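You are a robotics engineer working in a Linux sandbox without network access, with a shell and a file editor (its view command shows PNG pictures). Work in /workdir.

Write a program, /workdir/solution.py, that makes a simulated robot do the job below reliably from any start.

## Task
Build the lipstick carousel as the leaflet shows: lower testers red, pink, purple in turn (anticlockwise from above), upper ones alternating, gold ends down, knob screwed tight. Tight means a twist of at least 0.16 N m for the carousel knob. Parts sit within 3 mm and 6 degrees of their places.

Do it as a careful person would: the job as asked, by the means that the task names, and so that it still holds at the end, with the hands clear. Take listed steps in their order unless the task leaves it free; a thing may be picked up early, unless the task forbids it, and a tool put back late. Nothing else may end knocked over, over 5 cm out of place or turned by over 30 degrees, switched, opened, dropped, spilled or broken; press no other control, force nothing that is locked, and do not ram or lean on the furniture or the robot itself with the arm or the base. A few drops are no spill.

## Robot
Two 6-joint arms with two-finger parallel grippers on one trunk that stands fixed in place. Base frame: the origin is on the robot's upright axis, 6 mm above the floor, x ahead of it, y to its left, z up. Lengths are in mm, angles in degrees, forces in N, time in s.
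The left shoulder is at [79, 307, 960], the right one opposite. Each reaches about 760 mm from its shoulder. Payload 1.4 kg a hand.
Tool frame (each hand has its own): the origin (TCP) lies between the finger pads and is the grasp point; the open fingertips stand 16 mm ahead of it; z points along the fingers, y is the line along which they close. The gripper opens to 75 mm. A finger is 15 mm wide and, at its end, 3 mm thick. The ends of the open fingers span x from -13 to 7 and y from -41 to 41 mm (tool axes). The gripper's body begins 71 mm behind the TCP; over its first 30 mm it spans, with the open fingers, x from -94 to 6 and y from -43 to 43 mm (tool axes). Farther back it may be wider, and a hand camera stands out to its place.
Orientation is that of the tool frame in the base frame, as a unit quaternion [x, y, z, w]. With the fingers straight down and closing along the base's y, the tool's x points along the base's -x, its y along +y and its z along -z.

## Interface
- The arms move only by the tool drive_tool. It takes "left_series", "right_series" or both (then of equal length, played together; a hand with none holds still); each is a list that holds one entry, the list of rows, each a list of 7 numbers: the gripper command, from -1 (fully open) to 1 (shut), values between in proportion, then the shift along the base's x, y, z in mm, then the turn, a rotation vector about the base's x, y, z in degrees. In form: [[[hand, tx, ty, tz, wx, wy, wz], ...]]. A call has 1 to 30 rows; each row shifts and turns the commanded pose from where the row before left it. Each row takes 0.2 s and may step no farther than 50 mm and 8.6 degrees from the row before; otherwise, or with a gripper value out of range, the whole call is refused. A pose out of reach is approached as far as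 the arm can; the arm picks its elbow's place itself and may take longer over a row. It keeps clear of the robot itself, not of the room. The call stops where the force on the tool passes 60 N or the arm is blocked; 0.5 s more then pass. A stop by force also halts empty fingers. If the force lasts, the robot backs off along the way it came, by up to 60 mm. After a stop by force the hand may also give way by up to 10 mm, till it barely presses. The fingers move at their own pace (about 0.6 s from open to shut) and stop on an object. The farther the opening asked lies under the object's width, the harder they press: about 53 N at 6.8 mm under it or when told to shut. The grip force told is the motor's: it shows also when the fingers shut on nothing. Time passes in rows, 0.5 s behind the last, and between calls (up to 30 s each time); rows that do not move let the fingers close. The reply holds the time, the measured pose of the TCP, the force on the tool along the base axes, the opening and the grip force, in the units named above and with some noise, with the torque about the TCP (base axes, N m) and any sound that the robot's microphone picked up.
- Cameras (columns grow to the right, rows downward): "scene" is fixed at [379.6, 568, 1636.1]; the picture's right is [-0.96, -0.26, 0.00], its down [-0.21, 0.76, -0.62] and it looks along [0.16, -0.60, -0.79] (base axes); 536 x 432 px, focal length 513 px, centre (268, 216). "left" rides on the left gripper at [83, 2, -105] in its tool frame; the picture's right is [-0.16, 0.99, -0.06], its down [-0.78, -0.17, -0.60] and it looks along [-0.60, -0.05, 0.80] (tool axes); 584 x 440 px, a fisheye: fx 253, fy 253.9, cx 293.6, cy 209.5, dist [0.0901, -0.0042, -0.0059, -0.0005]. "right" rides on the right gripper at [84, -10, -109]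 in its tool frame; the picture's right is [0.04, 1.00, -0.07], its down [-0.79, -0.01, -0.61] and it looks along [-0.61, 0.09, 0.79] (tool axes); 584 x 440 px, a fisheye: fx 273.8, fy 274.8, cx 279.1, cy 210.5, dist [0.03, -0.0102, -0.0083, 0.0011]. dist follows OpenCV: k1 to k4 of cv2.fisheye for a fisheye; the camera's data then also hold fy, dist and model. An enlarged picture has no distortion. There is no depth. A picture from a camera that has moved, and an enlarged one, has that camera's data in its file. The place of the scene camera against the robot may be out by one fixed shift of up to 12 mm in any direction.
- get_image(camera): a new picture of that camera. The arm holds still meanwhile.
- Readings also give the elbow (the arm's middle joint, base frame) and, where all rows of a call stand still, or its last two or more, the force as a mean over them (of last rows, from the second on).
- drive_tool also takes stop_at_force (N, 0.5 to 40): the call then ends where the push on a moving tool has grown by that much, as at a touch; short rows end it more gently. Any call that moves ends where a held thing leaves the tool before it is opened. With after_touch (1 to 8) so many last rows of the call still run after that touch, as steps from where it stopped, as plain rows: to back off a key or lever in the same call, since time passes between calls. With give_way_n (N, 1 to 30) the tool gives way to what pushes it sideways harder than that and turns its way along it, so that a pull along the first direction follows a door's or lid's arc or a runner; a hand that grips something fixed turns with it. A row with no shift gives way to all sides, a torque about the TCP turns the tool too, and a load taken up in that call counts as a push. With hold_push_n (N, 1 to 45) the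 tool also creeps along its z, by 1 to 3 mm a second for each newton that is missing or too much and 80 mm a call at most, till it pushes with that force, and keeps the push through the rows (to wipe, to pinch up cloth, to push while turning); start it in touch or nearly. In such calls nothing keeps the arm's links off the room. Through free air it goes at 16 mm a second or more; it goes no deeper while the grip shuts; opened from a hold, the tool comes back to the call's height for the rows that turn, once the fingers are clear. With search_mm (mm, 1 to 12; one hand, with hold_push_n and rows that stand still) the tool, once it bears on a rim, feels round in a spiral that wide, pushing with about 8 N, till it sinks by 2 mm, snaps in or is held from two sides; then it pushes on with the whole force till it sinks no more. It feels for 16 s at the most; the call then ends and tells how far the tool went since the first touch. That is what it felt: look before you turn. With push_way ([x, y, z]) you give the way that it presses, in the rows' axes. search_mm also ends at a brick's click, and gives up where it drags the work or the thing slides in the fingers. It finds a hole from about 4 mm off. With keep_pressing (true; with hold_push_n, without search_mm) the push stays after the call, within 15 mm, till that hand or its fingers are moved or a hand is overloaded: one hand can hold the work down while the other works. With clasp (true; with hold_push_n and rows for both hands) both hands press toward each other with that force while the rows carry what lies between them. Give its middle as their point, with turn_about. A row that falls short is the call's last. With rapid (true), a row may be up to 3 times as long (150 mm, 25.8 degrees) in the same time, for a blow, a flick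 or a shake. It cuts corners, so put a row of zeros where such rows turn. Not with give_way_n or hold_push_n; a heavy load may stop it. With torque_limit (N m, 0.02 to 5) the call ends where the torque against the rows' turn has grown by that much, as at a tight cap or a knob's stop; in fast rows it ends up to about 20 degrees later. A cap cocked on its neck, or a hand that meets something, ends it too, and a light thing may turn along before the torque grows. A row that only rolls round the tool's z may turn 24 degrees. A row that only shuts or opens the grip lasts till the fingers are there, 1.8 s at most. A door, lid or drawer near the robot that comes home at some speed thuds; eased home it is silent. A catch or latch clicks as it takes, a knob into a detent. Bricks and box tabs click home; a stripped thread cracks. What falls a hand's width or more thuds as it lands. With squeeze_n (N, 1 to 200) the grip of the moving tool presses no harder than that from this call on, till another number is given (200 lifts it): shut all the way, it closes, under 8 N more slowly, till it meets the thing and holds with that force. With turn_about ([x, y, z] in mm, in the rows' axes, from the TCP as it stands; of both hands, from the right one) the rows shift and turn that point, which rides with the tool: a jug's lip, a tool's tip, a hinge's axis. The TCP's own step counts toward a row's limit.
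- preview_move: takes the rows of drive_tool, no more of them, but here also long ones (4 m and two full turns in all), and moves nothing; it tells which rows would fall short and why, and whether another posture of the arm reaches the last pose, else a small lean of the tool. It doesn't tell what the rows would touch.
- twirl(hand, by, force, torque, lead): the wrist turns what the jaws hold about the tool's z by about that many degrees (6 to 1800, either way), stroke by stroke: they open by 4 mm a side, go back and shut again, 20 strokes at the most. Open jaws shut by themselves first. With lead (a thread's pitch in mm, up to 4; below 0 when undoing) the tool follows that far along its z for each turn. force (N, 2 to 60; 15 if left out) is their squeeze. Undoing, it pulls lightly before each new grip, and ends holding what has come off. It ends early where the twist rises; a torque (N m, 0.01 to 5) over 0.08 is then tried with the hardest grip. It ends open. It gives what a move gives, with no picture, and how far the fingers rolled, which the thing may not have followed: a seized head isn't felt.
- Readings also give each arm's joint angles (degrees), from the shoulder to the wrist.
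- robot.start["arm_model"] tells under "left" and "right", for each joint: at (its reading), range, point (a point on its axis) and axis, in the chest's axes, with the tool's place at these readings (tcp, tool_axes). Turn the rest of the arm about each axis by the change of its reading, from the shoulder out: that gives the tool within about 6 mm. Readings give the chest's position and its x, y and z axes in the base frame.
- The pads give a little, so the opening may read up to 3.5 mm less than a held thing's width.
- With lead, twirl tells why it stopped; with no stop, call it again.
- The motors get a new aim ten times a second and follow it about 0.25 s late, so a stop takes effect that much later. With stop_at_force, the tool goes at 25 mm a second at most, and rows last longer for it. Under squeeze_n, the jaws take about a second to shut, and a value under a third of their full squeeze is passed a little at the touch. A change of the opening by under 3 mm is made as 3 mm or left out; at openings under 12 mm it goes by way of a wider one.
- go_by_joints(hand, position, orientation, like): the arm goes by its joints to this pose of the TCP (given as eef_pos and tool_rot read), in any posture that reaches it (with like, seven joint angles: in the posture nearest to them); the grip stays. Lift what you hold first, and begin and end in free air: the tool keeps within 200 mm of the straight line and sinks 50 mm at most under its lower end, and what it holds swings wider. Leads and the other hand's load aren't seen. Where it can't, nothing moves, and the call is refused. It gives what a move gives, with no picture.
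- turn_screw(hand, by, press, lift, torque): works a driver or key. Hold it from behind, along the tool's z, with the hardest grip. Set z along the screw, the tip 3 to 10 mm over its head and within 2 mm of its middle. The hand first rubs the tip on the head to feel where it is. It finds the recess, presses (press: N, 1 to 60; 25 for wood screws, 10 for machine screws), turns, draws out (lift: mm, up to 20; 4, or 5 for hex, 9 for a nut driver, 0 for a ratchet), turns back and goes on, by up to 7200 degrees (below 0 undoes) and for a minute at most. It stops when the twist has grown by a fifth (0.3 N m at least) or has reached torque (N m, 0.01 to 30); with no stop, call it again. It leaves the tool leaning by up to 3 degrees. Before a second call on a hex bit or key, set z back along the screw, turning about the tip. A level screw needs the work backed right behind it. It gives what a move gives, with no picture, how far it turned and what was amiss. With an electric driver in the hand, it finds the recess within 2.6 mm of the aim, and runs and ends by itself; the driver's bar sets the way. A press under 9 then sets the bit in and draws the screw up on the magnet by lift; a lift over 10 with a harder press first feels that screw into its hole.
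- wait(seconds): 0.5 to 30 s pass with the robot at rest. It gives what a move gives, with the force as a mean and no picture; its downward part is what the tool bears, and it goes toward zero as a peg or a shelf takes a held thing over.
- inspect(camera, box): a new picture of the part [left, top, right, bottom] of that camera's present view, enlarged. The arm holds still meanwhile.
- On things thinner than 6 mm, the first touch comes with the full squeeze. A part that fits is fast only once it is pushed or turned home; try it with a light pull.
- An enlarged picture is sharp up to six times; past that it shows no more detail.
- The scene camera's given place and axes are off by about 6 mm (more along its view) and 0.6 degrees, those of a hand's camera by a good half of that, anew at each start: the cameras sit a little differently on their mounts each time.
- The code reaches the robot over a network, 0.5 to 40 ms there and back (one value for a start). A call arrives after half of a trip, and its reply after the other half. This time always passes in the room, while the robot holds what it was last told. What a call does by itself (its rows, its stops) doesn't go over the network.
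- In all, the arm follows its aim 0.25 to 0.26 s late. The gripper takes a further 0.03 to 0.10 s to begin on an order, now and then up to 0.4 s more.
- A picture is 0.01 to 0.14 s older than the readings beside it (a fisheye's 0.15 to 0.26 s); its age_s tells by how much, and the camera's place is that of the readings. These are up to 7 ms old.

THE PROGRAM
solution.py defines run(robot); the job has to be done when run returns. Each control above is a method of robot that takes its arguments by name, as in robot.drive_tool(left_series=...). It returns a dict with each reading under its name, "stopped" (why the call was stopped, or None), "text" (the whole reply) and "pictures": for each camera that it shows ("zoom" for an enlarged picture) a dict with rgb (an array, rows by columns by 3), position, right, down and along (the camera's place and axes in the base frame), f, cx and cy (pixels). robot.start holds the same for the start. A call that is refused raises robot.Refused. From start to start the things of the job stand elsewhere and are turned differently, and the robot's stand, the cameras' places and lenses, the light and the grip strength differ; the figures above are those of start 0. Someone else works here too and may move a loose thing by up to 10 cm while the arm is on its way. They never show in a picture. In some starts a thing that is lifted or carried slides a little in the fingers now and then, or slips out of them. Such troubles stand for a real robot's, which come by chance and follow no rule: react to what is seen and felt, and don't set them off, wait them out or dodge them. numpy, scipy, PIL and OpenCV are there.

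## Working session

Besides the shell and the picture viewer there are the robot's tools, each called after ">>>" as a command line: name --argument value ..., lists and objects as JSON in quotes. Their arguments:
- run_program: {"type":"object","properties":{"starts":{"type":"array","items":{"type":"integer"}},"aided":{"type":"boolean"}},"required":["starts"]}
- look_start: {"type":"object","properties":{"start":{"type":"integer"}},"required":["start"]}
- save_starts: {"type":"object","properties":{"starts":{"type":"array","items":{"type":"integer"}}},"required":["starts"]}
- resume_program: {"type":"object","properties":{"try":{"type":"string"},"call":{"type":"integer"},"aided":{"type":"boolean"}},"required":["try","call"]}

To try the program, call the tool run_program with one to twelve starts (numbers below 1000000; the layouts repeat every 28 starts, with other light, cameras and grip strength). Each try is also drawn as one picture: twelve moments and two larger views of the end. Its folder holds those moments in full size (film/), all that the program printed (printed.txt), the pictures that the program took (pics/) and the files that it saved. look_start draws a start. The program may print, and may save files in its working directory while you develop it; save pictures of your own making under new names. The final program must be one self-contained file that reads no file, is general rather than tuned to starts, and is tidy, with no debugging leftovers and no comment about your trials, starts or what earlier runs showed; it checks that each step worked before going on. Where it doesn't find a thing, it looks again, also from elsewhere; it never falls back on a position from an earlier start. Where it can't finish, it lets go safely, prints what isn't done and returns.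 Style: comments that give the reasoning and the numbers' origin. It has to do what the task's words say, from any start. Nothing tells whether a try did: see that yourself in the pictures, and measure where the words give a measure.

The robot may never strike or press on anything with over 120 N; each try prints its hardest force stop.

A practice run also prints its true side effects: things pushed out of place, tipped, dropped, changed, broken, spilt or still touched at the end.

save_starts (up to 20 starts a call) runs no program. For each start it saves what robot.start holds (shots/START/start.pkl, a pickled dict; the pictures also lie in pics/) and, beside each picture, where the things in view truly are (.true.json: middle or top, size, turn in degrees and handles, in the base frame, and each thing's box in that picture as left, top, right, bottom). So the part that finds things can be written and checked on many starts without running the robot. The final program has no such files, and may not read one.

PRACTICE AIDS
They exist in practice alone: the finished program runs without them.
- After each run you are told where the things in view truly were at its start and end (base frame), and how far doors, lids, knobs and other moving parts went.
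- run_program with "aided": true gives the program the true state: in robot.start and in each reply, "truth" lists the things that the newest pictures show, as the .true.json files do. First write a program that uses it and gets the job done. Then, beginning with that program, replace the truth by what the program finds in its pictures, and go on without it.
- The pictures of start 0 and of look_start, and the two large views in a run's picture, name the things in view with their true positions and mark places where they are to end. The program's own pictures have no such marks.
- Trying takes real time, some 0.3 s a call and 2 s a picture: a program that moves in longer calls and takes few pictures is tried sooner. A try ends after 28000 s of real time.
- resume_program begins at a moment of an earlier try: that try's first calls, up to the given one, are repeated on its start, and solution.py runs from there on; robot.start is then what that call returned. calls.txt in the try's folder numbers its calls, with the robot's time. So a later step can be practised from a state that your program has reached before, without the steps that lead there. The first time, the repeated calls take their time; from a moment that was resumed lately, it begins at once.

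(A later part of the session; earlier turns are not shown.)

```bash
cd /workdir; cat src/70_plan.py src/40_arm.py
```

```text
# --------------------------------------------------------------------------
# Keeping clear: gaps, the choice of poses, and routes
# --------------------------------------------------------------------------

AMPLE = 14.0        # the gap kept on the way: the arm cuts corners and swings by a few mm
ENOUGH = 6.0        # the gap wanted at a grip or a fit, where the hand is steered by sight
# The shop's furniture that can be within reach: a shelf unit behind the left shoulder (its corner's
# x and y) and the wall at the counter's left end (y), measured on pictures, less a margin of some centimetres.
SHELF, WALL = (175.0, 350.0), 620.0


class Room:
    """What an arm has to keep clear of: the furniture, the parts, other things, and the other arm."""

    def __init__(self, bench, arm, without=(), rival=None):
        self.arm, self.table = arm, bench.table
        parts = [part for part in bench.parts if part is not arm.held and part not in without]
        self.points = np.vstack([bench.clutter, *(part.cloud() for part in parts)])
        self.rival = np.vstack(arm.other.balls(arm.other.posture_for(rival)[0] if rival else arm.other.posture)[1:])

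    def hand_gap(self, pose, opening, load=None):
        """The least gap round the hand at a pose, and round a part that it carries."""
        local = pose.into(self.points)
        local = local[np.all(np.abs(local + 87 * UP) < np.array([100, 58, 103]) + AMPLE, axis=1)]
        gap = AMPLE
        for block, shift in self.arm.shape.blocks(opening):
            # The fingers are meant to come close to the counter.
            gap = block.distance(local - shift).min(initial=gap)
            gap = min(gap, pose.out(block.corners + shift)[:, 2].min() - self.table + ENOUGH * shift.any())
        if load:
            near = self.points[norm(self.points - load.middle) < load.reach + AMPLE]
            gap = min(load.distance(near).min(initial=gap), load.cloud()[:, 2].min() - self.table,
                      load.distance(self.rival).min() - BALL)
        return gap

    def arm_gap(self, posture):
        """The tool's pose in a posture, and the least gap round the arm's links."""
        tool, links, hand = self.arm.balls(posture)
        high = self.points[self.points[:, 2] > links[:, 2].min() - BALL - AMPLE]
        balls = np.vstack([links, hand])
        return tool, min(cdist(links, high).min(initial=1e3), links[:, 2].min() - self.table,
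                         np.maximum(hand[:, 0] - SHELF[0], SHELF[1] - hand[:, 1]).min(), WALL - balls[:, 1].max(),
                         cdist(balls, self.rival).min() - BALL) - BALL

    def gaps_along(self, poses, opening):
        """The gaps on a path through poses, the cheap checks first; a pose out of reach has none."""
        for pose in poses:
            yield self.hand_gap(pose, opening) if self.arm.kin.may_reach(pose) else 0
        for pose in poses:
            posture, short = self.arm.posture_for(pose)
            yield self.arm_gap(posture)[1] - AMPLE + ENOUGH if short < 0.3 else 0
        for pose in between(poses, 10, 5):
            yield self.hand_gap(pose, opening)

    def choose(self, options, opening, least=-20.0):
        """The best of paths (cost, poses, tag) as (worth, poses, tag); worth is the gap less the cost."""
        best = (least, None, None)
        for cost, poses, tag in sorted(options, key=lambda option: option[0]):
            for gap in itertools.accumulate(self.gaps_along(poses, opening), min, initial=ENOUGH):
                if gap - cost <= best[0] or gap < 0.5:
                    break
            else:
                best = (gap - cost, poses, tag)
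        return best

    def gap(self, posture):
        arm = self.arm
        tool, gap = self.arm_gap(posture)
        return min(gap, self.hand_gap(tool, arm.opening, arm.held and arm.held.at(tool @ arm.hold)))

    def length(self, a, b):
        """How far the hand's outer parts go from one posture to another: 3 mm for a degree of its turn."""
        poses = [self.arm.kin.forward(posture)[0] for posture in (a, (a + b) / 2, b)]
        return sum(norm(step[:3]) + 3 * norm(step[3:]) for step in (poses[1].minus(poses[0]), poses[2].minus(poses[1])))

    def route(self, goal, wanted):
        """The shortest chain of postures to a pose with that gap, by way of places above and behind both ends."""
        arm = self.arm
        nodes = [arm.posture, arm.posture_for(goal)[0]]
        gaps, tolls = [self.gap(node) for node in nodes], [0, 0]

        def clear(i, j):
            # Near a tight end the gap may be as small as there, but it has to widen on the way.
            length = self.length(nodes[i], nodes[j])
            shares = np.random.default_rng(0).permutation(np.linspace(0, 1, int(length / 14) + 3)[1:-1])
            return all(self.gap(nodes[i] + share * (nodes[j] - nodes[i])) + 1.5
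                       > min(wanted, gaps[i] + 0.05 * share * length, gaps[j] + 0.05 * (1 - share) * length)
                       for share in shares)

        if clear(0, 1):
            return nodes
        for end, pose in enumerate((arm.pose, goal)):
            back = unit((arm.kin.shoulder - pose.p) * [1, 1, 0])
            for rise, retreat in itertools.product((0, 45, 65, 100, 180, 270), (0, 45, 90, 190)):
                if (rise or retreat) and pose.p[2] + rise < self.table + 370:
                    node = arm.kin.inverse(pose.shifted(rise * UP + retreat * back), nodes[end])[0]
                    if self.gap(node) >= AMPLE:
                        # Farther back is the counter's edge, over which a load should not be swung.
                        nodes, gaps, tolls = nodes + [node], gaps + [AMPLE], tolls + [4 * retreat * bool(arm.held)]
        spots = np.array([self.arm.kin.forward(node)[0].out([[0, 0, 0], [80, 0, -100]]).ravel() for node in nodes])
        costs, checked = cdist(spots, spots) + 40 + tolls, set()
        while True:
            before = shortest_path(costs, indices=0, return_predecessors=True)[1]
            chain = [1]
            while before[chain[0]] >= 0:
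                chain.insert(0, before[chain[0]])
            if chain[0] != 0:
                return None
            for leg in zip(chain, chain[1:]):
                if leg not in checked and not clear(*leg):
                    costs[leg] = 0      # no edge
                    break
                checked.add(leg)
            else:
                return [nodes[i] for i in chain]

    def travel(self, goal):
        """Each leg starts and ends gently, so that the arm neither cuts corners nor jerks its load."""
        chain, postures = self.route(goal, AMPLE) or self.route(goal, ENOUGH + 2), []
        if not chain:
            raise Trouble(f"the {self.arm.side} arm has no clear way")
        for a, b in zip(chain, chain[1:]):
            shares = (1 - np.cos(np.linspace(0, np.pi, int(self.length(a, b) / 32) + 4)[1:])) / 2
            postures += list(a + np.outer(shares, b - a))
        self.arm.move(postures)


# --------------------------------------------------------------------------
# Driving an arm by its true pose
# --------------------------------------------------------------------------

# How far (degrees) each joint's command has to lead before friction lets it go, as the
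# readings show it; a little on the low side, so that corrections do not overshoot.
FRICTION_LEAD = np.array([0.12, 0.42, 0.2, 0.22, 0.15, 0.15])
# How far each joint gives under a load, in degrees per N m, from the lag that goes with the read force.
GIVE = np.array([0.72, 0.75, 0.77, 6.5, 6.3, 5.7])
FIRST_JOINT = np.eye(6)[0]
BALL = 42.0     # balls of this radius cover the arm's links


class Stopped(Trouble):
    """The robot broke off a move."""


class Arm:
    def __init__(self, robot, side):
        self.robot, self.side = robot, side
        self.sign = 1 if side == "left" else -1
        self.kin = Kinematics(robot.start, side)
        self.lens = robot.start["pictures"][side]
        self.given_mount = self.kin.tool.inverse() @ camera_pose(self.lens)
        self.seen_mount = self.given_mount
        self.shape = HandShape(self.given_mount)
        self.gains = np.ones(3)
        self.other = None
        self.reading = Reading(self.kin.zero, 0.0, FULL_OPENING)
        self.command, self.grip = self.kin.tool, -1.0
        self.held, self.hold = None, None       # the part in the fingers, and its pose in the tool frame
        self.read(robot.start)

    def read(self, reply):
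        """The joints are told to 0.1 degrees only; the TCP's place, told to 0.1 mm, refines them."""
        joints = np.array(reply[self.side + "_joint angles"], float)[JOINTS]
        tool, jacobian = self.kin.jacobian(joints)
        J = jacobian[:3]
        joints += np.linalg.solve(J.T @ J + 10 * np.eye(6), J.T @ (reply[self.side + "_eef_pos"] - tool.p))
        swing = (joints[0] - self.reading.joints[0]) / max(self.kin.errors[PLAY], 0.02)
        self.reading = Reading(joints, np.clip(self.reading.play + swing, -1, 1), reply[self.side + "_opening"])
        self.force, self.torque = np.array(reply[self.side + "_ft_force"]), np.array(reply[self.side + "_torque"])
        self.refresh()

    def refresh(self):
        self.pose = self.kin.truth(self.reading)
        if self.held:
            self.held.pose = self.pose @ self.hold

    @property
    def opening(self):
        return self.reading.opening

    @property
    def posture(self):
        """The joints' readings, less the play that the first one has taken up."""
        return self.reading.joints - FIRST_JOINT * self.kin.errors[PLAY] * self.reading.play

    def posture_for(self, pose):
        """The elbow-up posture for a pose, and how far it falls short."""
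        return self.kin.inverse(pose, np.array([bearing(pose.p - self.kin.shoulder), 35, 60, 25, 90, 0]))

    def balls(self, posture):
        """The middles of balls that cover the forearm and the wrist, and of such as cover the hand."""
        tool, points, axes = self.kin.forward(posture + self.kin.slips(posture, self.kin.errors))
        links = np.vstack([np.linspace(points[2], points[3], 9), (points[3] + points[4]) / 2,
                           points[4] + np.outer([0, 40, 80], axes[4])])
        hand = np.vstack([box((-65, -20), (-22, 22), (-65, -20))[[0, 2, 4, 5, 6, 7]], box((-45, 15, 75), [0], [-115])])
        return tool, links, tool.out(hand)

    def mount(self, errors=None):
        errors = self.kin.errors if errors is None else errors
        return self.seen_mount.turned(errors[MOUNT][3:], 5 * UP).shifted(errors[MOUNT][:3])

    @property
    def camera(self):
        return self.pose @ self.mount()

    def hand(self):
        return HandAt(self.shape, self.pose, self.opening)

    def fisheye(self, points):
        """Where points show in the camera's whole picture."""
        lens, local = self.lens, self.camera.into(points)
        angle = np.arctan2(norm(local[:, :2]), local[:, 2]).clip(0, 1.3)
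        angle = angle * (1 + sum(k * angle ** (2 * i + 2) for i, k in enumerate(lens["dist"])))
        return unit(local[:, :2]) * angle[:, None] * [lens["f"], lens["fy"]] + [lens["cx"], lens["cy"]]

    def look(self, points):
        """An enlarged picture that takes in the points."""
        pixels = self.fisheye(np.asarray(points, float))
        size = np.array(self.lens["rgb"].shape[1::-1])
        # Under a sixth of the width there is no more detail; over 400 pixels the rim is stretched too far.
        half = np.clip(np.ptp(pixels, axis=0).max() / 2 + 20, size[0] / 12, 200)
        middle = np.clip((pixels.min(axis=0) + pixels.max(axis=0)) / 2, half, size - half)
        frame = [int(v) for v in np.r_[middle - half, middle + half]]
        picture = self.robot.inspect(camera=self.side, box=frame)["pictures"]["zoom"]
        view = View(picture, self.camera, self.gains, [self.hand(), self.other.hand()])
        view.arm, view.reading = self, self.reading
        return view

    def drive(self, commands, **options):
        """Sends the arm through commanded poses, one a row."""
        rows = []
        for command in between([self.command, *commands], 49.0, 8.5):
            rows.append([self.grip, *map(float, np.round(command.minus(self.command), 4))])
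            self.command = command
        for first in range(0, len(rows), 30):
            try:
                reply = self.robot.drive_tool(**{self.side + "_series": [rows[first:first + 30]]}, **options)
            except self.robot.Refused as refusal:
                raise Unfinished(f"the robot refused a move: {refusal}") from refusal
            other, resting_at = self.other, self.other.reading.joints
            other.read(reply)
            self.read(reply)
            if reply["stopped"]:        # both hands are now commanded to where they were read at the stop
                note("STOP", self.side, reply["stopped"], self.pose, self.force)  #D
                self.command, other.command = self.kin.forward(self.reading.joints)[0], other.kin.forward(resting_at)[0]
                raise Stopped(f"the {self.side} arm stopped: {reply['stopped']}")

    def move(self, postures, free=True, **options):
        """Goes through postures, one a row, leading each joint by its friction and the first by its play."""
        joints, play, half_play = self.reading.joints, self.reading.play, self.kin.errors[PLAY]
        commands, way = [], np.zeros(6)
        for posture in postures:
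            wanted = posture[0] - (joints[0] - half_play * play)
            if abs(wanted) > 0.02:      # for less than 0.2 mm, crossing the play is not worth it
                play = np.sign(wanted)
            goal = posture + FIRST_JOINT * half_play * play
            way, joints = np.clip(way + (goal - joints) / 0.04, -1, 1), goal
            commands.append(self.kin.forward(joints + way * FRICTION_LEAD)[0])
        # The last row stands still, so that the next picture (0.25 s old) shows the arm at rest.
        commands = [self.command, *commands, commands[-1]]
        try:
            self.drive(commands[1:], **options)
            miss = joints - self.reading.joints
            note('  move', self.side, len(postures), self.pose, 'miss', miss, 'F', self.force, 'op', self.opening)  #D
            if free and norm(self.force) > 20 and np.abs(miss).max() > 3:       # more than friction and sag make
                raise Stopped(f"the {self.side} arm met something")
        except Stopped as stop:
            if free and "left the tool" not in str(stop):       # back the way it came
                here = self.kin.forward(self.reading.joints)[0]
                self.drive(commands[np.argmin([norm(command.p - here.p) for command in commands])::-1])
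            raise
        if free:
            # What is missed in free air is sag under a load, or a command that the robot has changed;
            # up to 0.25 degrees it is mostly chance.
            chance = 0.75 * np.clip(miss, -0.5, 0.5)
            self.command = self.kin.forward(self.reading.joints + chance + way * FRICTION_LEAD)[0]

    def follow(self, poses, pace=12.0, **options):
        """Goes straight from one true pose to the next, by that many mm a row."""
        postures = [self.posture]
        for pose in between([self.pose, *poses], pace, min(7.0, pace / 2)):
            postures.append(self.kin.inverse(pose, postures[-1])[0])
        self.move(postures[1:], **options)

    def nudge(self, point, shift, **options):
        """Shifts a point of the tool by a few mm.

        Each joint that moves comes to rest a little at random, so only the shoulder and two
        wrist joints move; the others are commanded to where they stick.
        """
        _, points, axes = self.kin.forward(self.kin.true_joints(self.reading, self.kin.errors))
        moving = [1, 3, 4]
        slopes = np.radians(np.cross(axes[moving], point - points[moving])).T
        shifts = np.linspace(0, shift, int(norm(shift) / 3) + 2)[1:]
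        steps = np.zeros((len(shifts), 6))
        steps[:, moving] = np.linalg.solve(slopes.T @ slopes + 0.1 * np.eye(3), slopes.T @ shifts.T).T
        self.move(self.posture + steps, **options)

    def bear(self, poses, forces, **options):
        """Goes through true poses, one a row, and pushes straight down with these forces.

        A command that merely lies lower would make the soft wrist skid forward, so each
        joint is led by what it gives under its own share of the load.
        """
        posture, commands = self.posture, []
        for pose, force in zip(poses, forces):
            posture = self.kin.inverse(pose, posture)[0]
            levers = np.degrees(self.kin.jacobian(posture + self.kin.slips(posture, self.kin.errors))[1][2]) / 1000
            lead = -GIVE * levers * force
            room = np.abs(np.where(lead < 0, *self.kin.limits.T) - posture) - 1.5
            commands.append(posture + lead / max(1.0, np.max(np.abs(lead) / np.maximum(room, 0.1))))
        self.move(commands, free=False, **options)

    def set_fingers(self, opening, **options):
        self.grip = float(np.clip(1 - 2 * opening / FULL_OPENING, -1, 1))
        self.drive([self.command], **options)

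    def open_wide(self):
        if self.grip > -1:
            self.set_fingers(FULL_OPENING)

    def take(self, part):
        self.held, self.hold = part, self.pose.inverse() @ part.pose


def camera_pose(picture):
    return Pose(picture["position"], turn(turn_of(np.c_[picture["right"], picture["down"], picture["along"]])))


def between(poses, shift, angle):
    """Poses along straight legs, no farther apart than that; the first is left out."""
    steps = []
    for a, b in zip(poses, poses[1:]):
        gap = b.minus(a)
        count = int(max(norm(gap[:3]) / shift, norm(gap[3:]) / angle)) + 1
        steps += [a.plus(gap * (i + 1) / count) for i in range(count)]
    return steps
```

```bash
cd /workdir; cat src/30_vision.py
```

```text
# --------------------------------------------------------------------------
# Seeing: pictures, outline matching and the adjustment of poses
# --------------------------------------------------------------------------

# Hue, its tolerance, and the ranges of saturation and of brightness (the counter has 1)
# of each paint, as read off pictures balanced on the grey counter.
PAINTS = {"maroon": (338, 18, (0.35, 1.1), (0.1, 1.1)), "cream": (45, 30, (0.07, 0.4), (0.45, 2.5)),
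          "gold": (40, 11, (0.5, 1.1), (0.2, 2.5)), "red": (351, 9, (0.65, 1.1), (0.5, 2.5)),
          "pink": (320, 14, (0.3, 0.68), (0.7, 2.5)), "purple": (264, 22, (0.4, 1.1), (0.3, 2.5)),
          "orange": (19, 9, (0.55, 1.1), (0.7, 2.5)), "brown": (8, 18, (0.3, 0.8), (0.12, 0.7)),
          "steel": (0, 400, (-0.1, 0.16), (0.15, 3.0)), "black": (0, 400, (-0.1, 0.45), (-0.1, 0.55))}
# The caps' usual hue, saturation and logarithm of brightness, and how much these vary with the light.
CAP_SHADES = {"red": (-4, 0.74, -0.3), "pink": (-26, 0.51, -0.1), "purple": (-95, 0.62, -0.4),
              "orange": (18, 0.78, -0.05), "brown": (12, 0.53, -1.05)}
SHADE_SPREAD = (5.0, 0.08, 0.25)
CAP_COLOURS = tuple(CAP_SHADES)

# What is left of a camera's pose error after calibration; the play of the first joint is most of it.
VIEW_SPREAD = np.array([0.8, 0.8, 0.5, 0.08, 0.08, 0.1])
# Scores of a find: a well matched outline passes the first in a close picture and the second
# in a wide one; chance matches stay under the last.
SURE, GOOD, FAIR, LIKELY = 0.8, 0.7, 0.55, 0.42


def suits(shades, paint):
    """How well shades (hue, saturation, brightness) suit a paint, from 0 to 1."""
    hue, width, (s0, s1), (v0, v1) = PAINTS[paint]
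    h, s, v = (np.float32(shades[..., k]) for k in range(3))
    return (np.clip(2 - np.abs(wrap(h - hue)) / width, 0, 1) * np.clip(1 + np.minimum(s - s0, s1 - s) / 0.06, 0, 1)
            * np.clip(1 + np.minimum(v - v0, v1 - v) / 0.15, 0, 1))


class View:
    """An enlarged (pinhole) picture and the pose of its camera.  Its maps are kept short, as a tour has 18 of them."""

    def __init__(self, picture, pose, gains, hands=()):
        self.rgb, self.f = picture["rgb"], picture["f"]
        self.centre = np.array([picture["cx"], picture["cy"]]) - 0.5     # pixel middles count from 0
        self.size = np.array(self.rgb.shape[1::-1])
        self.expected = self.pose = pose
        self.gains, self.hands, self.spread = gains, list(hands), VIEW_SPREAD
        self.arm = self.reading = None
        smooth = cv2.GaussianBlur(self.rgb.astype(np.float32), (0, 0), 0.8)
        dx, dy = cv2.Sobel(smooth, -1, 1, 0, scale=0.125), cv2.Sobel(smooth, -1, 0, 1, scale=0.125)
        self.slopes = np.int16(128 * dx), np.int16(128 * dy)
        # Slopes count against the root of the brightness: that evens out the grain, and lets
        # dark parts stand out from the dark fingers.
        self.boost = np.float16(0.5 / np.sqrt(cv2.GaussianBlur(smooth, (0, 0), 2.0) + 4))
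        dx, dy = dx * self.boost, dy * self.boost
        xx, yy, xy = (cv2.GaussianBlur(cv2.transform(a * b, np.ones((1, 3))), (0, 0), 1.0)
                      for a, b in ((dx, dx), (dy, dy), (dx, dy)))
        self.grain = float(np.sqrt(np.percentile((xx + yy)[::4, ::4], 30)))
        # The direction of the edge at each pixel, as a doubled angle: clutter averages to zero in it.
        strength = xx + yy + 0.05 ** 2 + (1.5 * self.grain) ** 2
        self.field = np.float16(np.dstack([xx - yy, 2 * xy]) / strength[..., None])
        self._shades = None

    def project(self, points):
        local = self.pose.into(points)
        return self.centre + self.f * local[..., :2] / np.maximum(local[..., 2:], 1e-3)

    def rays(self, pixels):
        flat = (np.asarray(pixels, float) - self.centre) / self.f
        return unit(np.concatenate([flat, np.ones_like(flat[..., :1])], axis=-1)) @ self.pose.R.T

    def on_level(self, pixels, z):
        rays = self.rays(pixels)
        return self.pose.p + rays * ((z - self.pose.p[2]) / np.minimum(rays[..., 2:], -1e-3))

    def covers(self, pixels, border=4):
        return np.all((pixels > border) & (pixels < self.size - 1 - border), axis=-1)

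    def pick(self, image, pixels):
        index = np.clip(np.rint(pixels), 0, self.size - 1).astype(np.int32)
        return np.float32(image[index[..., 1], index[..., 0]])

    def shades(self):
        """Hue, saturation and brightness, all relative to the picture's grey things, and the look of steel."""
        if self._shades is None:
            rgb = cv2.GaussianBlur(self.rgb.astype(np.float32), (0, 0), 0.9) * self.gains.astype(np.float32)
            hsv = cv2.cvtColor(rgb + 1, cv2.COLOR_RGB2HSV)
            sample = hsv[::6, ::6].reshape(-1, 3)
            grey = sample[(sample[:, 1] < 0.2) & (sample[:, 2] > 60), 2]
            hsv[..., 2] /= np.median(grey) if len(grey) > 100 else 140
            # Steel has the counter's grey, but mirrors light and shade.
            sheen = cv2.GaussianBlur(np.abs(cv2.Laplacian(hsv[..., 2], -1)), (0, 0), 2.5)
            steel = cv2.GaussianBlur(suits(hsv, "steel"), (0, 0), 2) * np.clip(sheen / 0.02 - 0.7, 0, 1)
            self._shades = np.float16(np.dstack([hsv, steel]))
        return self._shades

    def paint(self, name, pixels):
        shades = self.pick(self.shades(), pixels)
        if name == "cap":       # of whatever colour
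            return np.max([suits(shades, colour) for colour in CAP_COLOURS], axis=0)
        return shades[..., 3] if name == "steel" else suits(shades, name)

    def sees(self, points, others, part=None):
        """Which points lie in the picture and are hidden neither by a hand nor by a part."""
        seen = self.covers(self.project(points))
        if part is not None:
            seen &= ~part.hides(points, self.pose.p, -0.3)
        sights = unit(points - self.pose.p)
        for thing in [*self.hands, *others]:
            way = thing.middle - self.pose.p
            near = seen & (way @ way - (sights @ way) ** 2 < (thing.reach + 1) ** 2)
            if thing is not part and near.any():
                seen[near] = ~thing.hides(points[near], self.pose.p, 0.6)
        return seen


class Sighting:
    """The outline points of a part that a view should show, and where it does show them."""

    def __init__(self, view, part, others=()):
        self.view, self.part = view, part
        self.others = [other for other in others if other is not part]
        self.trace()

    def trace(self):
        view, part = self.view, self.part
        self.pixel = max(view.pose.into(part.middle)[2], 60.0) / view.f
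        points, tangents, normals = part.shape.outline(part.pose.into(view.pose.p) / part.scale, self.pixel)
        seen = view.sees(part.pose.out(part.scale * points + 0.3 * normals), self.others, part)
        seen &= (points[:, 2] > part.sunk) | (part.sunk < 0)
        self.points, self.tangents = points[seen], tangents[seen]
        self.found, self.strength = np.zeros((len(self.points), 2)), np.zeros(len(self.points))

    def places(self):
        return self.part.pose.out(self.part.scale * self.points)

    def lines(self):
        """The points in the picture, and the outline's direction there."""
        places = self.places()
        pixels = self.view.project(places)
        return pixels, unit(self.view.project(places + 0.1 * self.tangents @ self.part.pose.R.T) - pixels)

    def match(self, reach):
        """Finds the strongest edge near each point, across the outline, to a fraction of a pixel."""
        if len(self.points) == 0:
            self.across = np.zeros((0, 2))
            return
        reach *= max(1.0, self.tolerance / 0.7)
        pixels, along = self.lines()
        self.across = along[:, ::-1] * [1, -1]
        steps = np.arange(-reach - 0.5, reach + 0.6, 0.5)
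        slope = 0.0
        for shift in (-1.5, 0.0, 1.5):
            at = ((pixels + shift * along)[:, None] + steps[:, None] * self.across[:, None]).astype(np.float32)
            slope = slope + sum(cv2.remap(image, at, None, cv2.INTER_LINEAR) * self.across[:, None, k:k + 1]
                                for k, image in enumerate(self.view.slopes)) / (3 * 128)
        slope = norm(slope * self.view.pick(self.view.boost, pixels)[:, None])
        before, middle, after = slope[:, :-2], slope[:, 1:-1], slope[:, 2:]
        floor = 0.03 + 1.2 * self.view.grain
        worth = np.where((middle >= before) & (middle > after) & (middle > floor), middle / (middle + 3 * floor), 0)
        best = np.argmax(worth * np.exp(-0.5 * (steps[1:-1] / (0.7 * reach)) ** 2), axis=1)
        row = np.arange(len(best))
        a, b, c = before[row, best], middle[row, best], after[row, best]
        offset = steps[best + 1] + 0.25 * np.clip((a - c) / np.minimum(a - 2 * b + c, -1e-9), -1, 1)
        self.found, self.strength = pixels + offset[:, None] * self.across, worth[row, best]

    def misses(self):
        return np.sum((self.view.project(self.places()) - self.found) * self.across, axis=1)

    @property
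    def tolerance(self):
        """In pixels: the picture's own blur, and 0.1 mm for the facets and the error of the profiles."""
        return np.hypot(0.4, 0.1 / self.pixel)

    def share(self):
        """The share of the outline that lies on an edge of the picture."""
        if len(self.points) < 8:
            return 0.0
        return float(np.mean((self.strength > 0) & (np.abs(self.misses()) < 1.8 * self.tolerance)))

    def equations(self, slack):
        """Weighted misses, and their slopes for the part's pose, the camera's pose and the scale."""
        view, places = self.view, self.places()
        local = view.pose.into(places)
        slope = np.c_[self.across, -np.sum(self.across * local[:, :2], axis=1) / local[:, 2]]
        slope = (slope * view.f / local[:, 2:]) @ view.pose.R.T
        misses = self.misses()
        # Neighbouring points err alike, so a whole outline counts as 40 points at the most.
        weights = np.sqrt(self.strength * min(1.0, 40 / max(len(misses), 1))
                          / (1 + (misses / (slack * self.tolerance)) ** 2) ** 2) / self.tolerance
        slope = slope * weights[:, None]
        arm = places - self.part.pose.p
        return (misses * weights, np.c_[slope, np.radians(np.cross(arm, slope))],
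                -np.c_[slope, np.radians(np.cross(places - view.pose.p, slope))],
                np.sum(slope * arm, axis=1) / self.part.scale)

    def painted(self):
        """For each paint, some points of the part that the view should show in it."""
        part, shape = self.part, self.part.shape
        points = part.cloud()
        facing = np.sum((shape.skin_normals @ part.pose.R.T) * unit(self.view.pose.p - points), axis=1) > 0.25
        facing &= (shape.skin[:, 2] > part.sunk) | (part.sunk < 0)
        groups = {}
        for paint in sorted(set(shape.skin_paints) - {""}):
            chosen = thinned(points[facing & (shape.skin_paints == paint)], 40)
            chosen = thinned(chosen[self.view.sees(chosen, self.others, part)], 16)
            if len(chosen) > 2:
                groups[(part.colour or paint) if paint == "cap" else paint] = chosen
        return groups

    def scorer(self, most=90):
        """A function that rates steps (rows of shift and turn) away from the part's pose, by edges and by paint."""
        view, origin = self.view, self.part.pose.p
        chosen = thinned(np.arange(len(self.points)), most)
        along = self.lines()[1][chosen]
        wanted = np.c_[along[:, 1] ** 2 - along[:, 0] ** 2, -2 * along[:, 0] * along[:, 1]].astype(np.float32)
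        groups = self.painted()
        points = np.vstack([self.places()[chosen], *groups.values()]) - origin

        def rate(steps):
            if len(chosen) < 8:
                return np.zeros(len(steps)), np.zeros(len(steps))
            moved = points
            if np.any(steps[:, 3:]):
                moved = points @ Rotation.from_rotvec(-steps[:, 3:], degrees=True).as_matrix()
            pixels = view.project(moved + (origin + steps[:, :3])[:, None])
            inside = view.covers(pixels, 0)
            first = len(chosen)
            edges = (np.sum(view.pick(view.field, pixels[:, :first]) * wanted, axis=2) * inside[:, :first]).mean(axis=1)
            paints = np.full(len(steps), 0.0 if groups else 0.7)
            for paint, group in groups.items():
                span = slice(first, first + len(group))
                paints += (view.paint(paint, pixels[:, span]) * inside[:, span]).mean(axis=1) / len(groups)
                first += len(group)
            return edges, paints
        return rate


def thinned(items, most):
    return items[np.linspace(0, len(items) - 1, most).astype(int)] if len(items) > most else items


class Belief:
    """Where a part is thought to be: a pose, and the steps (columns) of one standard deviation from it."""

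    def __init__(self, pose, aside, up, lean=0.0, spin=0.0, pivot=None):
        self.pose = pose
        self.steps = np.diag([aside, aside, up, 0, 0, 0]).astype(float)
        self.steps[3:, 3:] = pose.R * np.maximum([lean, lean, spin], 1e-3)
        if pivot is not None:       # a held part swings about the pads, not about its underside
            self.steps[:3, 3:] = np.radians(np.cross(self.steps[3:, 3:].T, pose.p - pivot)).T
        # What stands can only have been pushed aside; what is held may also have slid and swung.
        self.free = np.arange(6) < (2 if pivot is None else 5)

    @property
    def inverse(self):
        return np.linalg.inv(self.steps)

    def about(self, pose, times=1.0):
        other = copy.copy(self)
        other.pose, other.steps = pose, self.steps * times ** self.free
        return other

    def widened(self, shifts):
        wide = copy.copy(self)
        wide.steps = np.linalg.cholesky(self.steps @ self.steps.T + np.diag(np.r_[shifts, 0, 0, 0] ** 2))
        return wide


def resting(part, doubt):
    """A belief about a loose part; the testers have some play in their rack, and what has fallen may lie askew."""
    if part.fallen:
        return Belief(part.pose, 1.5 * doubt, doubt, 2.5 * doubt, spin_of(part, 2 * doubt), part.badge)
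    upright = Pose(part.pose.p, turn(turn_onto(part.axis, UP)) @ part.pose.R)
    return Belief(upright, 2 * doubt, min(0.5 * doubt, 0.8), 1.5 / doubt if part.colour else 0.2,
                  spin_of(part, 1.5 * doubt))


def adjust(sightings, beliefs, slack=1.5, fixed=()):
    """Least squares for the poses of the parts and cameras; gives the parts' joint covariance."""
    views = list({id(s.view): s.view for s in sightings}.values())
    things = [*beliefs, *views]
    spans = {id(thing): slice(6 * i, 6 * i + 6) for i, thing in enumerate(things)}
    for _ in range(2):
        H, g = np.zeros((6 * len(things),) * 2), np.zeros(6 * len(things))
        for thing in things:
            if thing in beliefs:
                root, off = beliefs[thing].inverse, thing.pose.minus(beliefs[thing].pose)
            else:
                root, off = np.diag((1e3 if thing in fixed else 1) / thing.spread), thing.pose.minus(thing.expected)
            span = spans[id(thing)]
            H[span, span] += root.T @ root
            g[span] += root.T @ root @ off
        for sighting in sightings:
            misses, by_part, by_view, _ = sighting.equations(slack)
            J = np.zeros((len(misses), len(g)))
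            J[:, spans[id(sighting.part)]], J[:, spans[id(sighting.view)]] = by_part, by_view
            H += J.T @ J
            g += J.T @ misses
        step = -np.linalg.solve(H, g)
        for thing in things:
            thing.pose = thing.pose.plus(step[spans[id(thing)]])
    return np.linalg.inv(H)[:6 * len(beliefs), :6 * len(beliefs)]


class Find:
    """A part, sought in one or more views within about 2.5 standard deviations of a belief.

    Random poses are rated and the best ones refined; the outline is then drawn onto the edges.
    self.part is a twin of the part at the pose found; edges, paints and fit rate it from 0 to 1.
    """

    def __init__(self, views, part, belief, others=()):
        self.original, self.part = part, part.at(belief.pose)
        others = [other for other in others if other is not part]
        for view in views:
            view.pose = view.expected
        self.sightings = [s for s in (Sighting(view, self.part, others) for view in views) if len(s.points) >= 10]
        self.edges = self.paints = self.fit = 0.0
        if not self.sightings:
            return
        # The first camera's own doubt is taken as more doubt about the part, so that this view stays put.
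        belief = belief.widened(views[0].spread[:3])
        self.part.pose = self.best_pose(belief)
        for reach, slack in ((4, 4.0), (3, 2.5), (2, 1.5)):
            for sighting in self.sightings:
                sighting.trace()
                sighting.match(reach)
            adjust(self.sightings, {self.part: belief}, slack, fixed=views[:1])
        self.edges, self.paints = self.scorer(200)(np.zeros((1, 6)))[:, 0]
        self.fit = self.mean([sighting.share() for sighting in self.sightings])
        for view in views:
            view.pose = view.expected

    def mean(self, ratings):
        return np.average(ratings, axis=0, weights=[len(sighting.points) + 0.01 for sighting in self.sightings])

    def scorer(self, most):
        scorers = [sighting.scorer(most) for sighting in self.sightings]
        return lambda steps: self.mean([rate(steps) for rate in scorers])

    def best_pose(self, belief):
        rate, dice = self.scorer(40 + 60 // len(self.sightings)), np.random.default_rng(0)
        draws = np.vstack([np.zeros(6), dice.normal(size=(1200, 6)) * dice.uniform(0.3, 1.3, (1200, 1))])
        for width, keep in ((0.35, 24), (0.18, 12), (0.08, 6), (0.03, 3), (0.0, 1)):
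            edges, paints = rate(draws @ belief.steps.T)
            best = draws[np.argsort(0.006 * np.sum(draws ** 2, axis=1) - edges - 0.4 * paints)[:keep]]
            draws = np.vstack([best, np.repeat(best, 25, axis=0) + width * dice.normal(size=(25 * keep, 6))])
        return belief.pose.plus(belief.steps @ best[0])

    @property
    def score(self):
        return (max(self.edges, 0) ** 2 * self.fit * (0.1 + 0.9 * self.paints)) ** 0.25


def seek(view, part, belief, others):
    """The best find in one view; unless it is sure, the part is also sought several times as far."""
    best, pose = Find([view], part, belief, others), belief.pose
    spins = np.arange(0, 360 / len(part.shape.cups), 10) if len(part.shape.cups) else [0]
    trials = list(itertools.product((2.5, 5.0), sorted(wrap(np.array(spins), 10 * len(spins)), key=abs), [0]))
    for times, spin, rise in trials + [(2.5, 0, rise) for rise in (-3, 3, -6, 6)]:      # a stretched arm errs in height
        if best.score < (GOOD if spin or rise else SURE):
            start = pose.turned(spin * pose.R[:, 2], pose.p).shifted(rise * UP)
            rough = Find([view], part, belief.about(start, times), others).part.pose
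            find = Find([view], part, belief.about(rough), others)
            if find.score > best.score + (0.08 if rise else 0.02):
                best = find
    return best


def lettering(view, drum, others):
    """How much yellower the drum's upper line of lettering (cream) is than its lower one (pink): about 0.2."""
    outward, tints = circle(90), []
    outward = outward[outward @ unit(drum.pose.into(view.pose.p) * [1, 1, 0]) > 0.4]
    for heights in (range(24, 37), range(10, 23)):
        points = drum.pose.out(np.vstack([drum.radius * outward + drum.scale * z * UP for z in heights]))
        rgb = view.pick(view.rgb, view.project(points[view.sees(points, others)])) * view.gains
        if len(rgb) < 100:
            return 0.0
        tints.append((rgb[:, 1] - rgb[:, 2]).mean() / rgb.mean())
    return tints[0] - tints[1]


def is_reversed(view, part, others):
    """Whether a close picture shows a drum or knob end for end; from afar, their ends look alike."""
    def find(twin):
        return seek(view, part, resting(twin, 1.0), others)

    if part.kind == "drum":
        note(' lettering', lettering(view, find(part).part, [other for other in others if other is not part]))  #D
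        return lettering(view, find(part).part, [other for other in others if other is not part]) < -0.07
    if part.kind == "knob": note(' ends', find(part).score, find(part.reversed()).score)  #D
    # The right way round, the knob's outline scores higher by about 0.2.
    return part.kind == "knob" and find(part.reversed()).score > max(find(part).score + 0.07, GOOD)


def measure(views, beliefs, others):
    """Finds parts in each view, then fits all at once, so that their poses agree as seen from the first camera.

    Gives, for each part, a twin at its pose.
    """
    twins, sightings = {}, []
    for part, belief in beliefs.items():
        finds = [seek(view, part, belief, others) for view in views]
        best = max(finds, key=lambda find: find.score)
        for view, find in zip(views, finds):
            if find.score < min(SURE, best.score):      # the better view gives a hint to the other
                find = max(find, Find([view], part, belief.about(best.part.pose), others), key=lambda find: find.score)
            note('   find', part, find.edges, find.fit, find.paints, find.score)  #D
            if find.score > LIKELY:
                find.sightings[0].part = best.part
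                sightings += find.sightings
        if best.score < FAIR:
            show('lost %s' % part, views, [s for f in finds for s in f.sightings])  #D
            raise Lost(part)
        twins[part] = best.part
    for slack in (200, 20, 4, 2.5, 1.5):
        for sighting in sightings if slack < 3 else ():
            sighting.trace()
            sighting.match(slack + 0.5)
        adjust(sightings, {twin: beliefs[part] for part, twin in twins.items()}, slack, fixed=views[:1])
    show(' '.join(map(str, beliefs)), views, sightings)  #D
    note('   meas', [(str(p), t.pose.minus(beliefs[p].pose)) for p, t in twins.items()], [s.share() for s in sightings], views[-1].pose.minus(views[-1].expected))  #D
    measure.shares = [s.share() for s in sightings]  #D
    return twins
```

```bash
cd /workdir; cat dev/build.sh dev/resume.sh dev/hooks.py dev/x_drop2.py dev/drums.py dev/t51.py; ls runs | tail -30
```

```text
#!/bin/bash
# usage: build.sh [extra files...]  -> dev solution with recorder ; build.sh final
cd /workdir
if [ "$1" = final ]; then cat src/[0-9]*.py | grep -v '#D$' > solution.py; else cat src/[0-9]*.py dev/hooks.py "$@" dev/rec.py > solution.py; fi
python -c "import ast;ast.parse(open('solution.py').read())" && wc -l solution.py
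#!/bin/bash
# resume.sh RUNDIR CALL [extra]: embeds that checkpoint
cd /workdir
python - "$@" <<'P'
import sys,base64,zlib
b=base64.b64encode(zlib.compress(open(f'runs/{sys.argv[1]}/ck_{sys.argv[2]}.pkl','rb').read())).decode()
open('/tmp/res.py','w').write(f'''
def run(robot):
    import base64,zlib,io
    robot.n={sys.argv[2]}
    b=_U(io.BytesIO(zlib.decompress(base64.b64decode("{b}")))).load()
    globals().get('experiment',Builder.build)(b)
''')
P
shift; shift; dev/build.sh /tmp/res.py "$@"


# ---------------- development hooks (not in the final program) ----------------
def tilt_of(axes): return np.degrees(np.arctan2(-axes[2, 0], -axes[2, 2]))
_LOG = [None]
def _fmt(a):
    if isinstance(a, (float, np.floating)): return '%.2f' % a
    if isinstance(a, Pose): return '<%s h%.1f t%.1f>' % (np.round(a.p, 1), heading_of(a.R), tilt_of(a.R))
    if isinstance(a, (tuple, list)): return '(' + ' '.join(map(_fmt, a)) + ')'
    if isinstance(a, np.ndarray): return '[' + ' '.join('%.2f' % v for v in a.ravel()) + ']'
    return str(a)
def note(*a):
    r = globals().get('REC')
    if _LOG[0] is not False: print(('%d:' % r.n) if r else '', *map(_fmt, a), file=_LOG[0], flush=True)
def draw(view,sightings,text='',k=1,gamma=0.75):
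    im=cv2.resize((255*(view.rgb[:,:,::-1]/255)**gamma).astype(np.uint8),None,fx=k,fy=k,interpolation=cv2.INTER_CUBIC)
    for s in sightings:
        if not len(s.points) or s.view is not view: continue
        px=view.project(s.places());ok=(s.strength>0)&(np.abs(s.misses())<1.8*s.tolerance)
        for p,o in zip(px,ok): cv2.circle(im,tuple(int(v) for v in np.clip(((p+.5)*k-.5)*16,-1e6,1e6)),18,(0,255,0) if o else (255,80,0),-1,cv2.LINE_AA,4)
    im=np.ascontiguousarray(im[::-1,::-1])
    cv2.putText(im,text,(3,20),0,0.7,(0,0,0),4);cv2.putText(im,text,(3,20),0,0.7,(0,255,255),2)
    return im
def show(tag, views, sightings):
    r = globals().get('REC')
    if r:
        for i, v in enumerate(views):
            cv2.imwrite('d_%04d_%d_%s.jpg' % (r.n, i, tag.replace(' ', '_')), draw(v, sightings, '%d %s' % (r.n, tag)))
_KN={'carousel foot':'foot','thrust ring':'ring','large carousel plate':'large plate','small carousel plate':'small plate','spacer tube':'spacer','sign drum':'drum','carousel knob':'knob'}
def check(*parts):
    r = globals().get('REC')
    for p in parts:
        c = [t for t in (getattr(r, 'truth', None) or []) if _KN.get(t['name'], t['name'].replace('lipstick ', '')) == str(p)]
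        if c:
            t = min(c, key=lambda t: norm(p.middle - t['centre']))
            note('     TRUTH', p, t['centre'], 'tilt', t['tilt'], 'yaw', t['yaw'], 'est-true', p.middle - t['centre'], 'lean', p.lean)
import pickle as _pkl
class _P(_pkl.Pickler):
    def persistent_id(s, o):
        if isinstance(o, type) and globals().get(o.__name__) is o and o.__module__ == __name__: return 'c:' + o.__name__
        if o is globals().get('REC', 0.5): return 'robot'
        if isinstance(o, Shape): return 's:' + [k for k, v in SHAPES.items() if v is o][0]
class _U(_pkl.Unpickler):
    def persistent_load(s, k): return globals().get('REC') if k == 'robot' else SHAPES[k[2:]] if k[0] == 's' else globals()[k[2:]]
def checkpoint(b):
    r = globals().get('REC')
    if r:
        with open('ck_%d.pkl' % r.n, 'wb') as f: _P(f).dump(b)
        note('CHECKPOINT', r.last['clock'])
def restore(path): return _U(open(path, 'rb')).load()
def knob_truth():
    d = {t['name']: t for t in getattr(globals().get('REC'), 'truth', None) or []}
    f, n = d.get('carousel foot'), d.get('carousel knob')
    return (f['centre'], f['yaw'], f['tilt'], 'rel', (n['yaw'] - f['yaw']) % 360) if f and n else ''

DROPS={'spacer':1,'drum':2,'knob':3}
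_enter=Fitter.enter
def _dropping(self,arm,*a):
    part=arm.held
    if DROPS.get(part.kind,0)>0:
        DROPS[part.kind]-=1;rng=np.random.default_rng(int(abs(part.pose.p[0])*1000));drive=arm.drive
        def cut(commands,**k):
            del arm.drive
            n=int(rng.integers(1,max(2,min(9,len(commands)-3))));rows=[]
            for i,c in enumerate(commands[:n+2]):
                rows.append([arm.grip if i<n else float(1-2*(arm.opening+6)/75),*map(float,c.minus(arm.command))]);arm.command=c
            r=arm.robot.drive_tool(**{arm.side+'_series':[rows]},rapid=bool(max(norm(np.array(rows)[:,1:4]))>49 or max(norm(np.array(rows)[:,4:]))>8.5));arm.read(r)
            arm.set_fingers(0);note('DROP',part,n,part.pose.p)
            raise Stopped('the held thing left the tool')
        arm.drive=cut
    return _enter(self,arm,*a)
Fitter.enter=_dropping
Screwer.tighten=lambda *a:print('DONE but for tightening')
# drums.py glob...: the last close picture of the drum of each run, turned upright
import sys,glob,json,cv2,numpy as np
o=[]
for g in sys.argv[1:]:
  for d in sorted(glob.glob('/workdir/runs/'+g)):
    for f in sorted(glob.glob(d+'/pics/*zoom.json'),key=lambda f:-int(f.split('/')[-1].split('_')[0])):
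        c=json.load(open(f))
        if abs(c['right'][2])<0.3 and c['down'][2]>0.9 and c['f']>300: break
    im=np.ascontiguousarray(cv2.resize(cv2.imread(f[:-4]+'png'),(240,240),interpolation=cv2.INTER_AREA)[::-1,::-1])
    cv2.putText(im,d.split('start')[1],(3,20),0,0.7,(0,255,255),2);o.append(im)
while len(o)%4:o.append(0*o[0])
cv2.imwrite('/workdir/dev/a.png',np.vstack([np.hstack(o[i:i+4]) for i in range(0,len(o),4)]))
# coverage of the grips on parts that have fallen and rolled; usage: t51.py kind n
import time
from lib import *
import multiprocessing as mp, collections
def states(kind):
    for d in sorted(glob.glob('/workdir/runs/03[56]*')):
        c=sorted(glob.glob(d+'/ck_*.pkl'),key=lambda s:int(s.split('_')[-1][:-4]));got=[]
        for f in c:
            b=restore(f);col=[p for p in b.stack if not p.colour];top=col[-1]
            nxt='tester' if len(top.riders)<len(top.shape.cups) else (COLUMN+('x',))[len(col)]
            if nxt==kind and not b.holder(): got.append(f)
        if got: yield got
def scene(f,kind,seed):
    b=restore(f);rng=np.random.default_rng(seed);b.side=0;H=b.bench.ground.points;b.bench.ground=Delaunay(np.vstack([H,H+[10,-160]]))
    L=b.loose(kind) if kind!='tester' else [p for p in b.bench.parts if p.colour and p not in b.stack]
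    part=L[rng.integers(len(L))];pts=np.vstack([p.cloud() for p in b.bench.parts if p is not part]+[b.bench.clutter])
    for _ in range(1000):
        m=part.pose.p+rng.uniform(0,0.7)*(b.foot.pose.p-part.pose.p)+rng.normal(0,45,3);m[2]=b.bench.table+part.radius
        h=rng.uniform(0,360);R=turn([0,0,h])@turn([0,90,0]);t=part.at(Pose(m-R[:,2]*part.height/2,R))
        if t.distance(pts).min()>0 and m[0]>390: break
    for s in range(int(rng.uniform(0,120))):
        u=t.at(t.pose.shifted(level(h+90)))
        if u.distance(pts).min()<0 or u.middle[0]<390: break
        t=u
    part.pose,part.sunk=t.pose,-1.0
    return b,part,t.distance(pts).min()
def one(a):
    b,part,g=scene(*a);t=time.time()
    r='head' if b.plan(part,None)[1] else 'waist' if b.plan_stopgap(part)[1] else 'none'
    if r=='none':
        b.watch=lambda a:1/0
        try: b.drag(part)
        except ZeroDivisionError: r='drag'
        except Trouble: pass
    elif r=='waist':
        _,arm,grip=b.plan_stopgap(part)
        for x,pose in((arm,grip),(arm.other,b.watch_post(arm.other))):
            x.reading=Reading(x.posture_for(pose)[0],0,width_of(part,grip));x.refresh()
        arm.take(part);arm.reading.joints=arm.posture_for(grip.shifted(30*UP))[0];arm.refresh();arm.move=lambda *a,**k:1/0
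        try: b.set_down(arm)
        except ZeroDivisionError: r='ends' if endwise(part,grip) else r
        except Trouble as e: r=str(e);print(a[0][14:],a[2],arm.side,endwise(part,grip),'h%.0f t%.0f'%(heading_of(grip.R),tilt_of(grip.R)),round(bearing(part.axis)),part.middle,len(b.free_spots(arm,part,400)),[s[1][:2] for s in b.free_spots(arm,part,400)[:25:8]],flush=True)
    return r,a,part.middle,bearing(part.axis),part.middle-b.foot.pose.p,g,time.time()-t
if __name__=='__main__':
    import _all;_all._LOG[0]=False
    for kind in sys.argv[2:]:
        S=list(states(kind));rng=np.random.default_rng(0)
        jobs=[(str(rng.choice(S[i%len(S)])),kind,i) for i in range(int(sys.argv[1]))]
        with mp.Pool() as p: R=p.map(one,jobs)
        print(kind,collections.Counter(r[0] for r in R),'time',np.max([r[-1] for r in R]))
        for r in R:
            if r[0]=='none': print('  ',r[1][0][14:],r[1][2],r[2].round(),round(r[3]),r[4][:2].round(),round(r[5],1))
036_start122
036_start123
036_start124
036_start125
036_start127
037_start126
037_start128
037_start129
037_start130
037_start131
037_start132
037_start133
037_start134
038_start135
038_start136
038_start137
038_start138
038_start139
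038_start140
038_start141
038_start142
039_start141
040_start113
040_start115
040_start117
040_start118
040_start119
040_start120
040_start123
040_start127
```

```bash
cd /workdir; for d in runs/040_*; do echo "== $d"; cat $d/printed.txt; grep "TRUTH drum" $d/log.txt | tail -1; done; nproc; python dev/drums.py '040_*'
```

```text
== runs/040_start113
Trouble: the left arm stopped: stopped in row 7 (left hand): the held thing left the tool; the commanded pose is now the measured one.
Trouble: the ring is not seen where it should be.
Trouble: the held thing left the tool.
Trouble: the spacer is not seen where it should be.
Trouble: the held thing left the tool.
Trouble: the held thing left the tool.
Trouble: the drum is not seen where it should be.
Trouble: the drum is not seen where it should be.
Trouble: the drum is not seen where it should be.
Trouble: the drum is not seen where it should be.
Trouble: the drum is not seen where it should be.
Trouble: the drum is not seen where it should be.
Not finished, for the drum is not seen where it should be. Still to do: drum, knob, tightening the knob.
real 1977 cpu 253 MB 395
1150:      TRUTH drum (517.00 -184.00 793.00) tilt 180 yaw 58.00 est-true [-0.61 -0.01 0.48] lean 92.05
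== runs/040_start115
Trouble: the held thing left the tool.
Trouble: the held thing left the tool.
Trouble: the held thing left the tool.
Trouble: the held thing left the tool.
Trouble: the held thing left the tool.
Trouble: the held thing left the tool.
DONE but for tightening
real 1705 cpu 169 MB 378
927:      TRUTH drum (560.00 2.00 928.00) tilt 0 yaw -89.00 est-true [-0.73 0.01 -1.40] lean 0.02
== runs/040_start117
Trouble: the held thing left the tool.
Trouble: the held thing left the tool.
Trouble: the drum is not seen where it should be.
Trouble: the held thing left the tool.
Trouble: the held thing left the tool.
Trouble: the held thing left the tool.
Trouble: the held thing left the tool.
DONE but for tightening
real 1905 cpu 218 MB 387
1059:      TRUTH drum (571.00 -84.00 927.00) tilt 0 yaw 77.00 est-true [-1.83 -0.96 -0.66] lean 0.02
== runs/040_start118
Trouble: the held thing left the tool.
Trouble: the held thing left the tool.
Trouble: the drum is not seen where it should be.
Trouble: there is no room to set the drum down.
Trouble: there is no room to set the drum down.
Trouble: the drum cannot be fitted as it is held.
Trouble: there is no room to set the drum down.
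Trouble: there is no room to set the drum down.
Trouble: the drum cannot be fitted as it is held.
Not finished, for the drum cannot be fitted as it is held. Still to do: drum, knob, tightening the knob.
The right hand stays where it is, for there is no room to set the drum down.
real 1298 cpu 132 MB 377
670:      TRUTH drum (608.00 -106.00 769.00) tilt 90 yaw -49.00 est-true [4.40 -5.96 0.85] lean 89.88
== runs/040_start119
Trouble: the held thing left the tool.
Trouble: the held thing left the tool.
Trouble: the held thing left the tool.
Trouble: the held thing left the tool.
Trouble: the held thing left the tool.
Trouble: the held thing left the tool.
DONE but for tightening
real 1726 cpu 180 MB 380
956:      TRUTH drum (534.00 -70.00 920.00) tilt 0 yaw -92.00 est-true [1.05 -0.58 0.20] lean 0.03
== runs/040_start120
Trouble: the held thing left the tool.
Trouble: the spacer is not seen where it should be.
Trouble: the held thing left the tool.
Trouble: the held thing left the tool.
Trouble: the held thing left the tool.
Trouble: the held thing left the tool.
Trouble: the held thing left the tool.
DONE but for tightening
real 2098 cpu 258 MB 374
1123:      TRUTH drum (521.00 -36.00 922.00) tilt 0 yaw -15.00 est-true [-1.30 0.70 -2.60] lean 0.00
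== runs/040_start123
Trouble: the pink tester would not go in.
Trouble: the held thing left the tool.
Trouble: the held thing left the tool.
Trouble: the held thing left the tool.
Trouble: the held thing left the tool.
Trouble: the held thing left the tool.
Trouble: the held thing left the tool.
DONE but for tightening
real 2044 cpu 230 MB 373
1134:      TRUTH drum (509.00 -3.00 906.00) tilt 0 yaw -85.00 est-true [-0.59 0.01 -0.12] lean 0.03
== runs/040_start127
Trouble: the held thing left the tool.
Trouble: the spacer is not seen where it should be.
Trouble: the held thing left the tool.
Trouble: the right arm stopped: stopped in row 5 (right hand): the held thing left the tool; the commanded pose is now the measured one.
Trouble: the held thing left the tool.
Trouble: the held thing left the tool.
Trouble: the knob is not seen where it should be.
Trouble: the knob is not seen where it should be.
Trouble: the knob is not seen where it should be.
Trouble: the knob is not seen where it should be.
Trouble: the right arm stopped: stopped in row 7 (right hand): the held thing left the tool; the commanded pose is now the measured one.
Trouble: there is no room to set the knob down.
Trouble: the knob cannot be fitted as it is held.
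Not finished, for the knob cannot be fitted as it is held. Still to do: knob, tightening the knob.
The right hand stays where it is, for there is no room to set the knob down.
real 2172 cpu 290 MB 378
868:      TRUTH drum (499.00 31.00 931.00) tilt 0 yaw -72.00 est-true [0.85 -0.72 -0.25] lean 0.15
2
```

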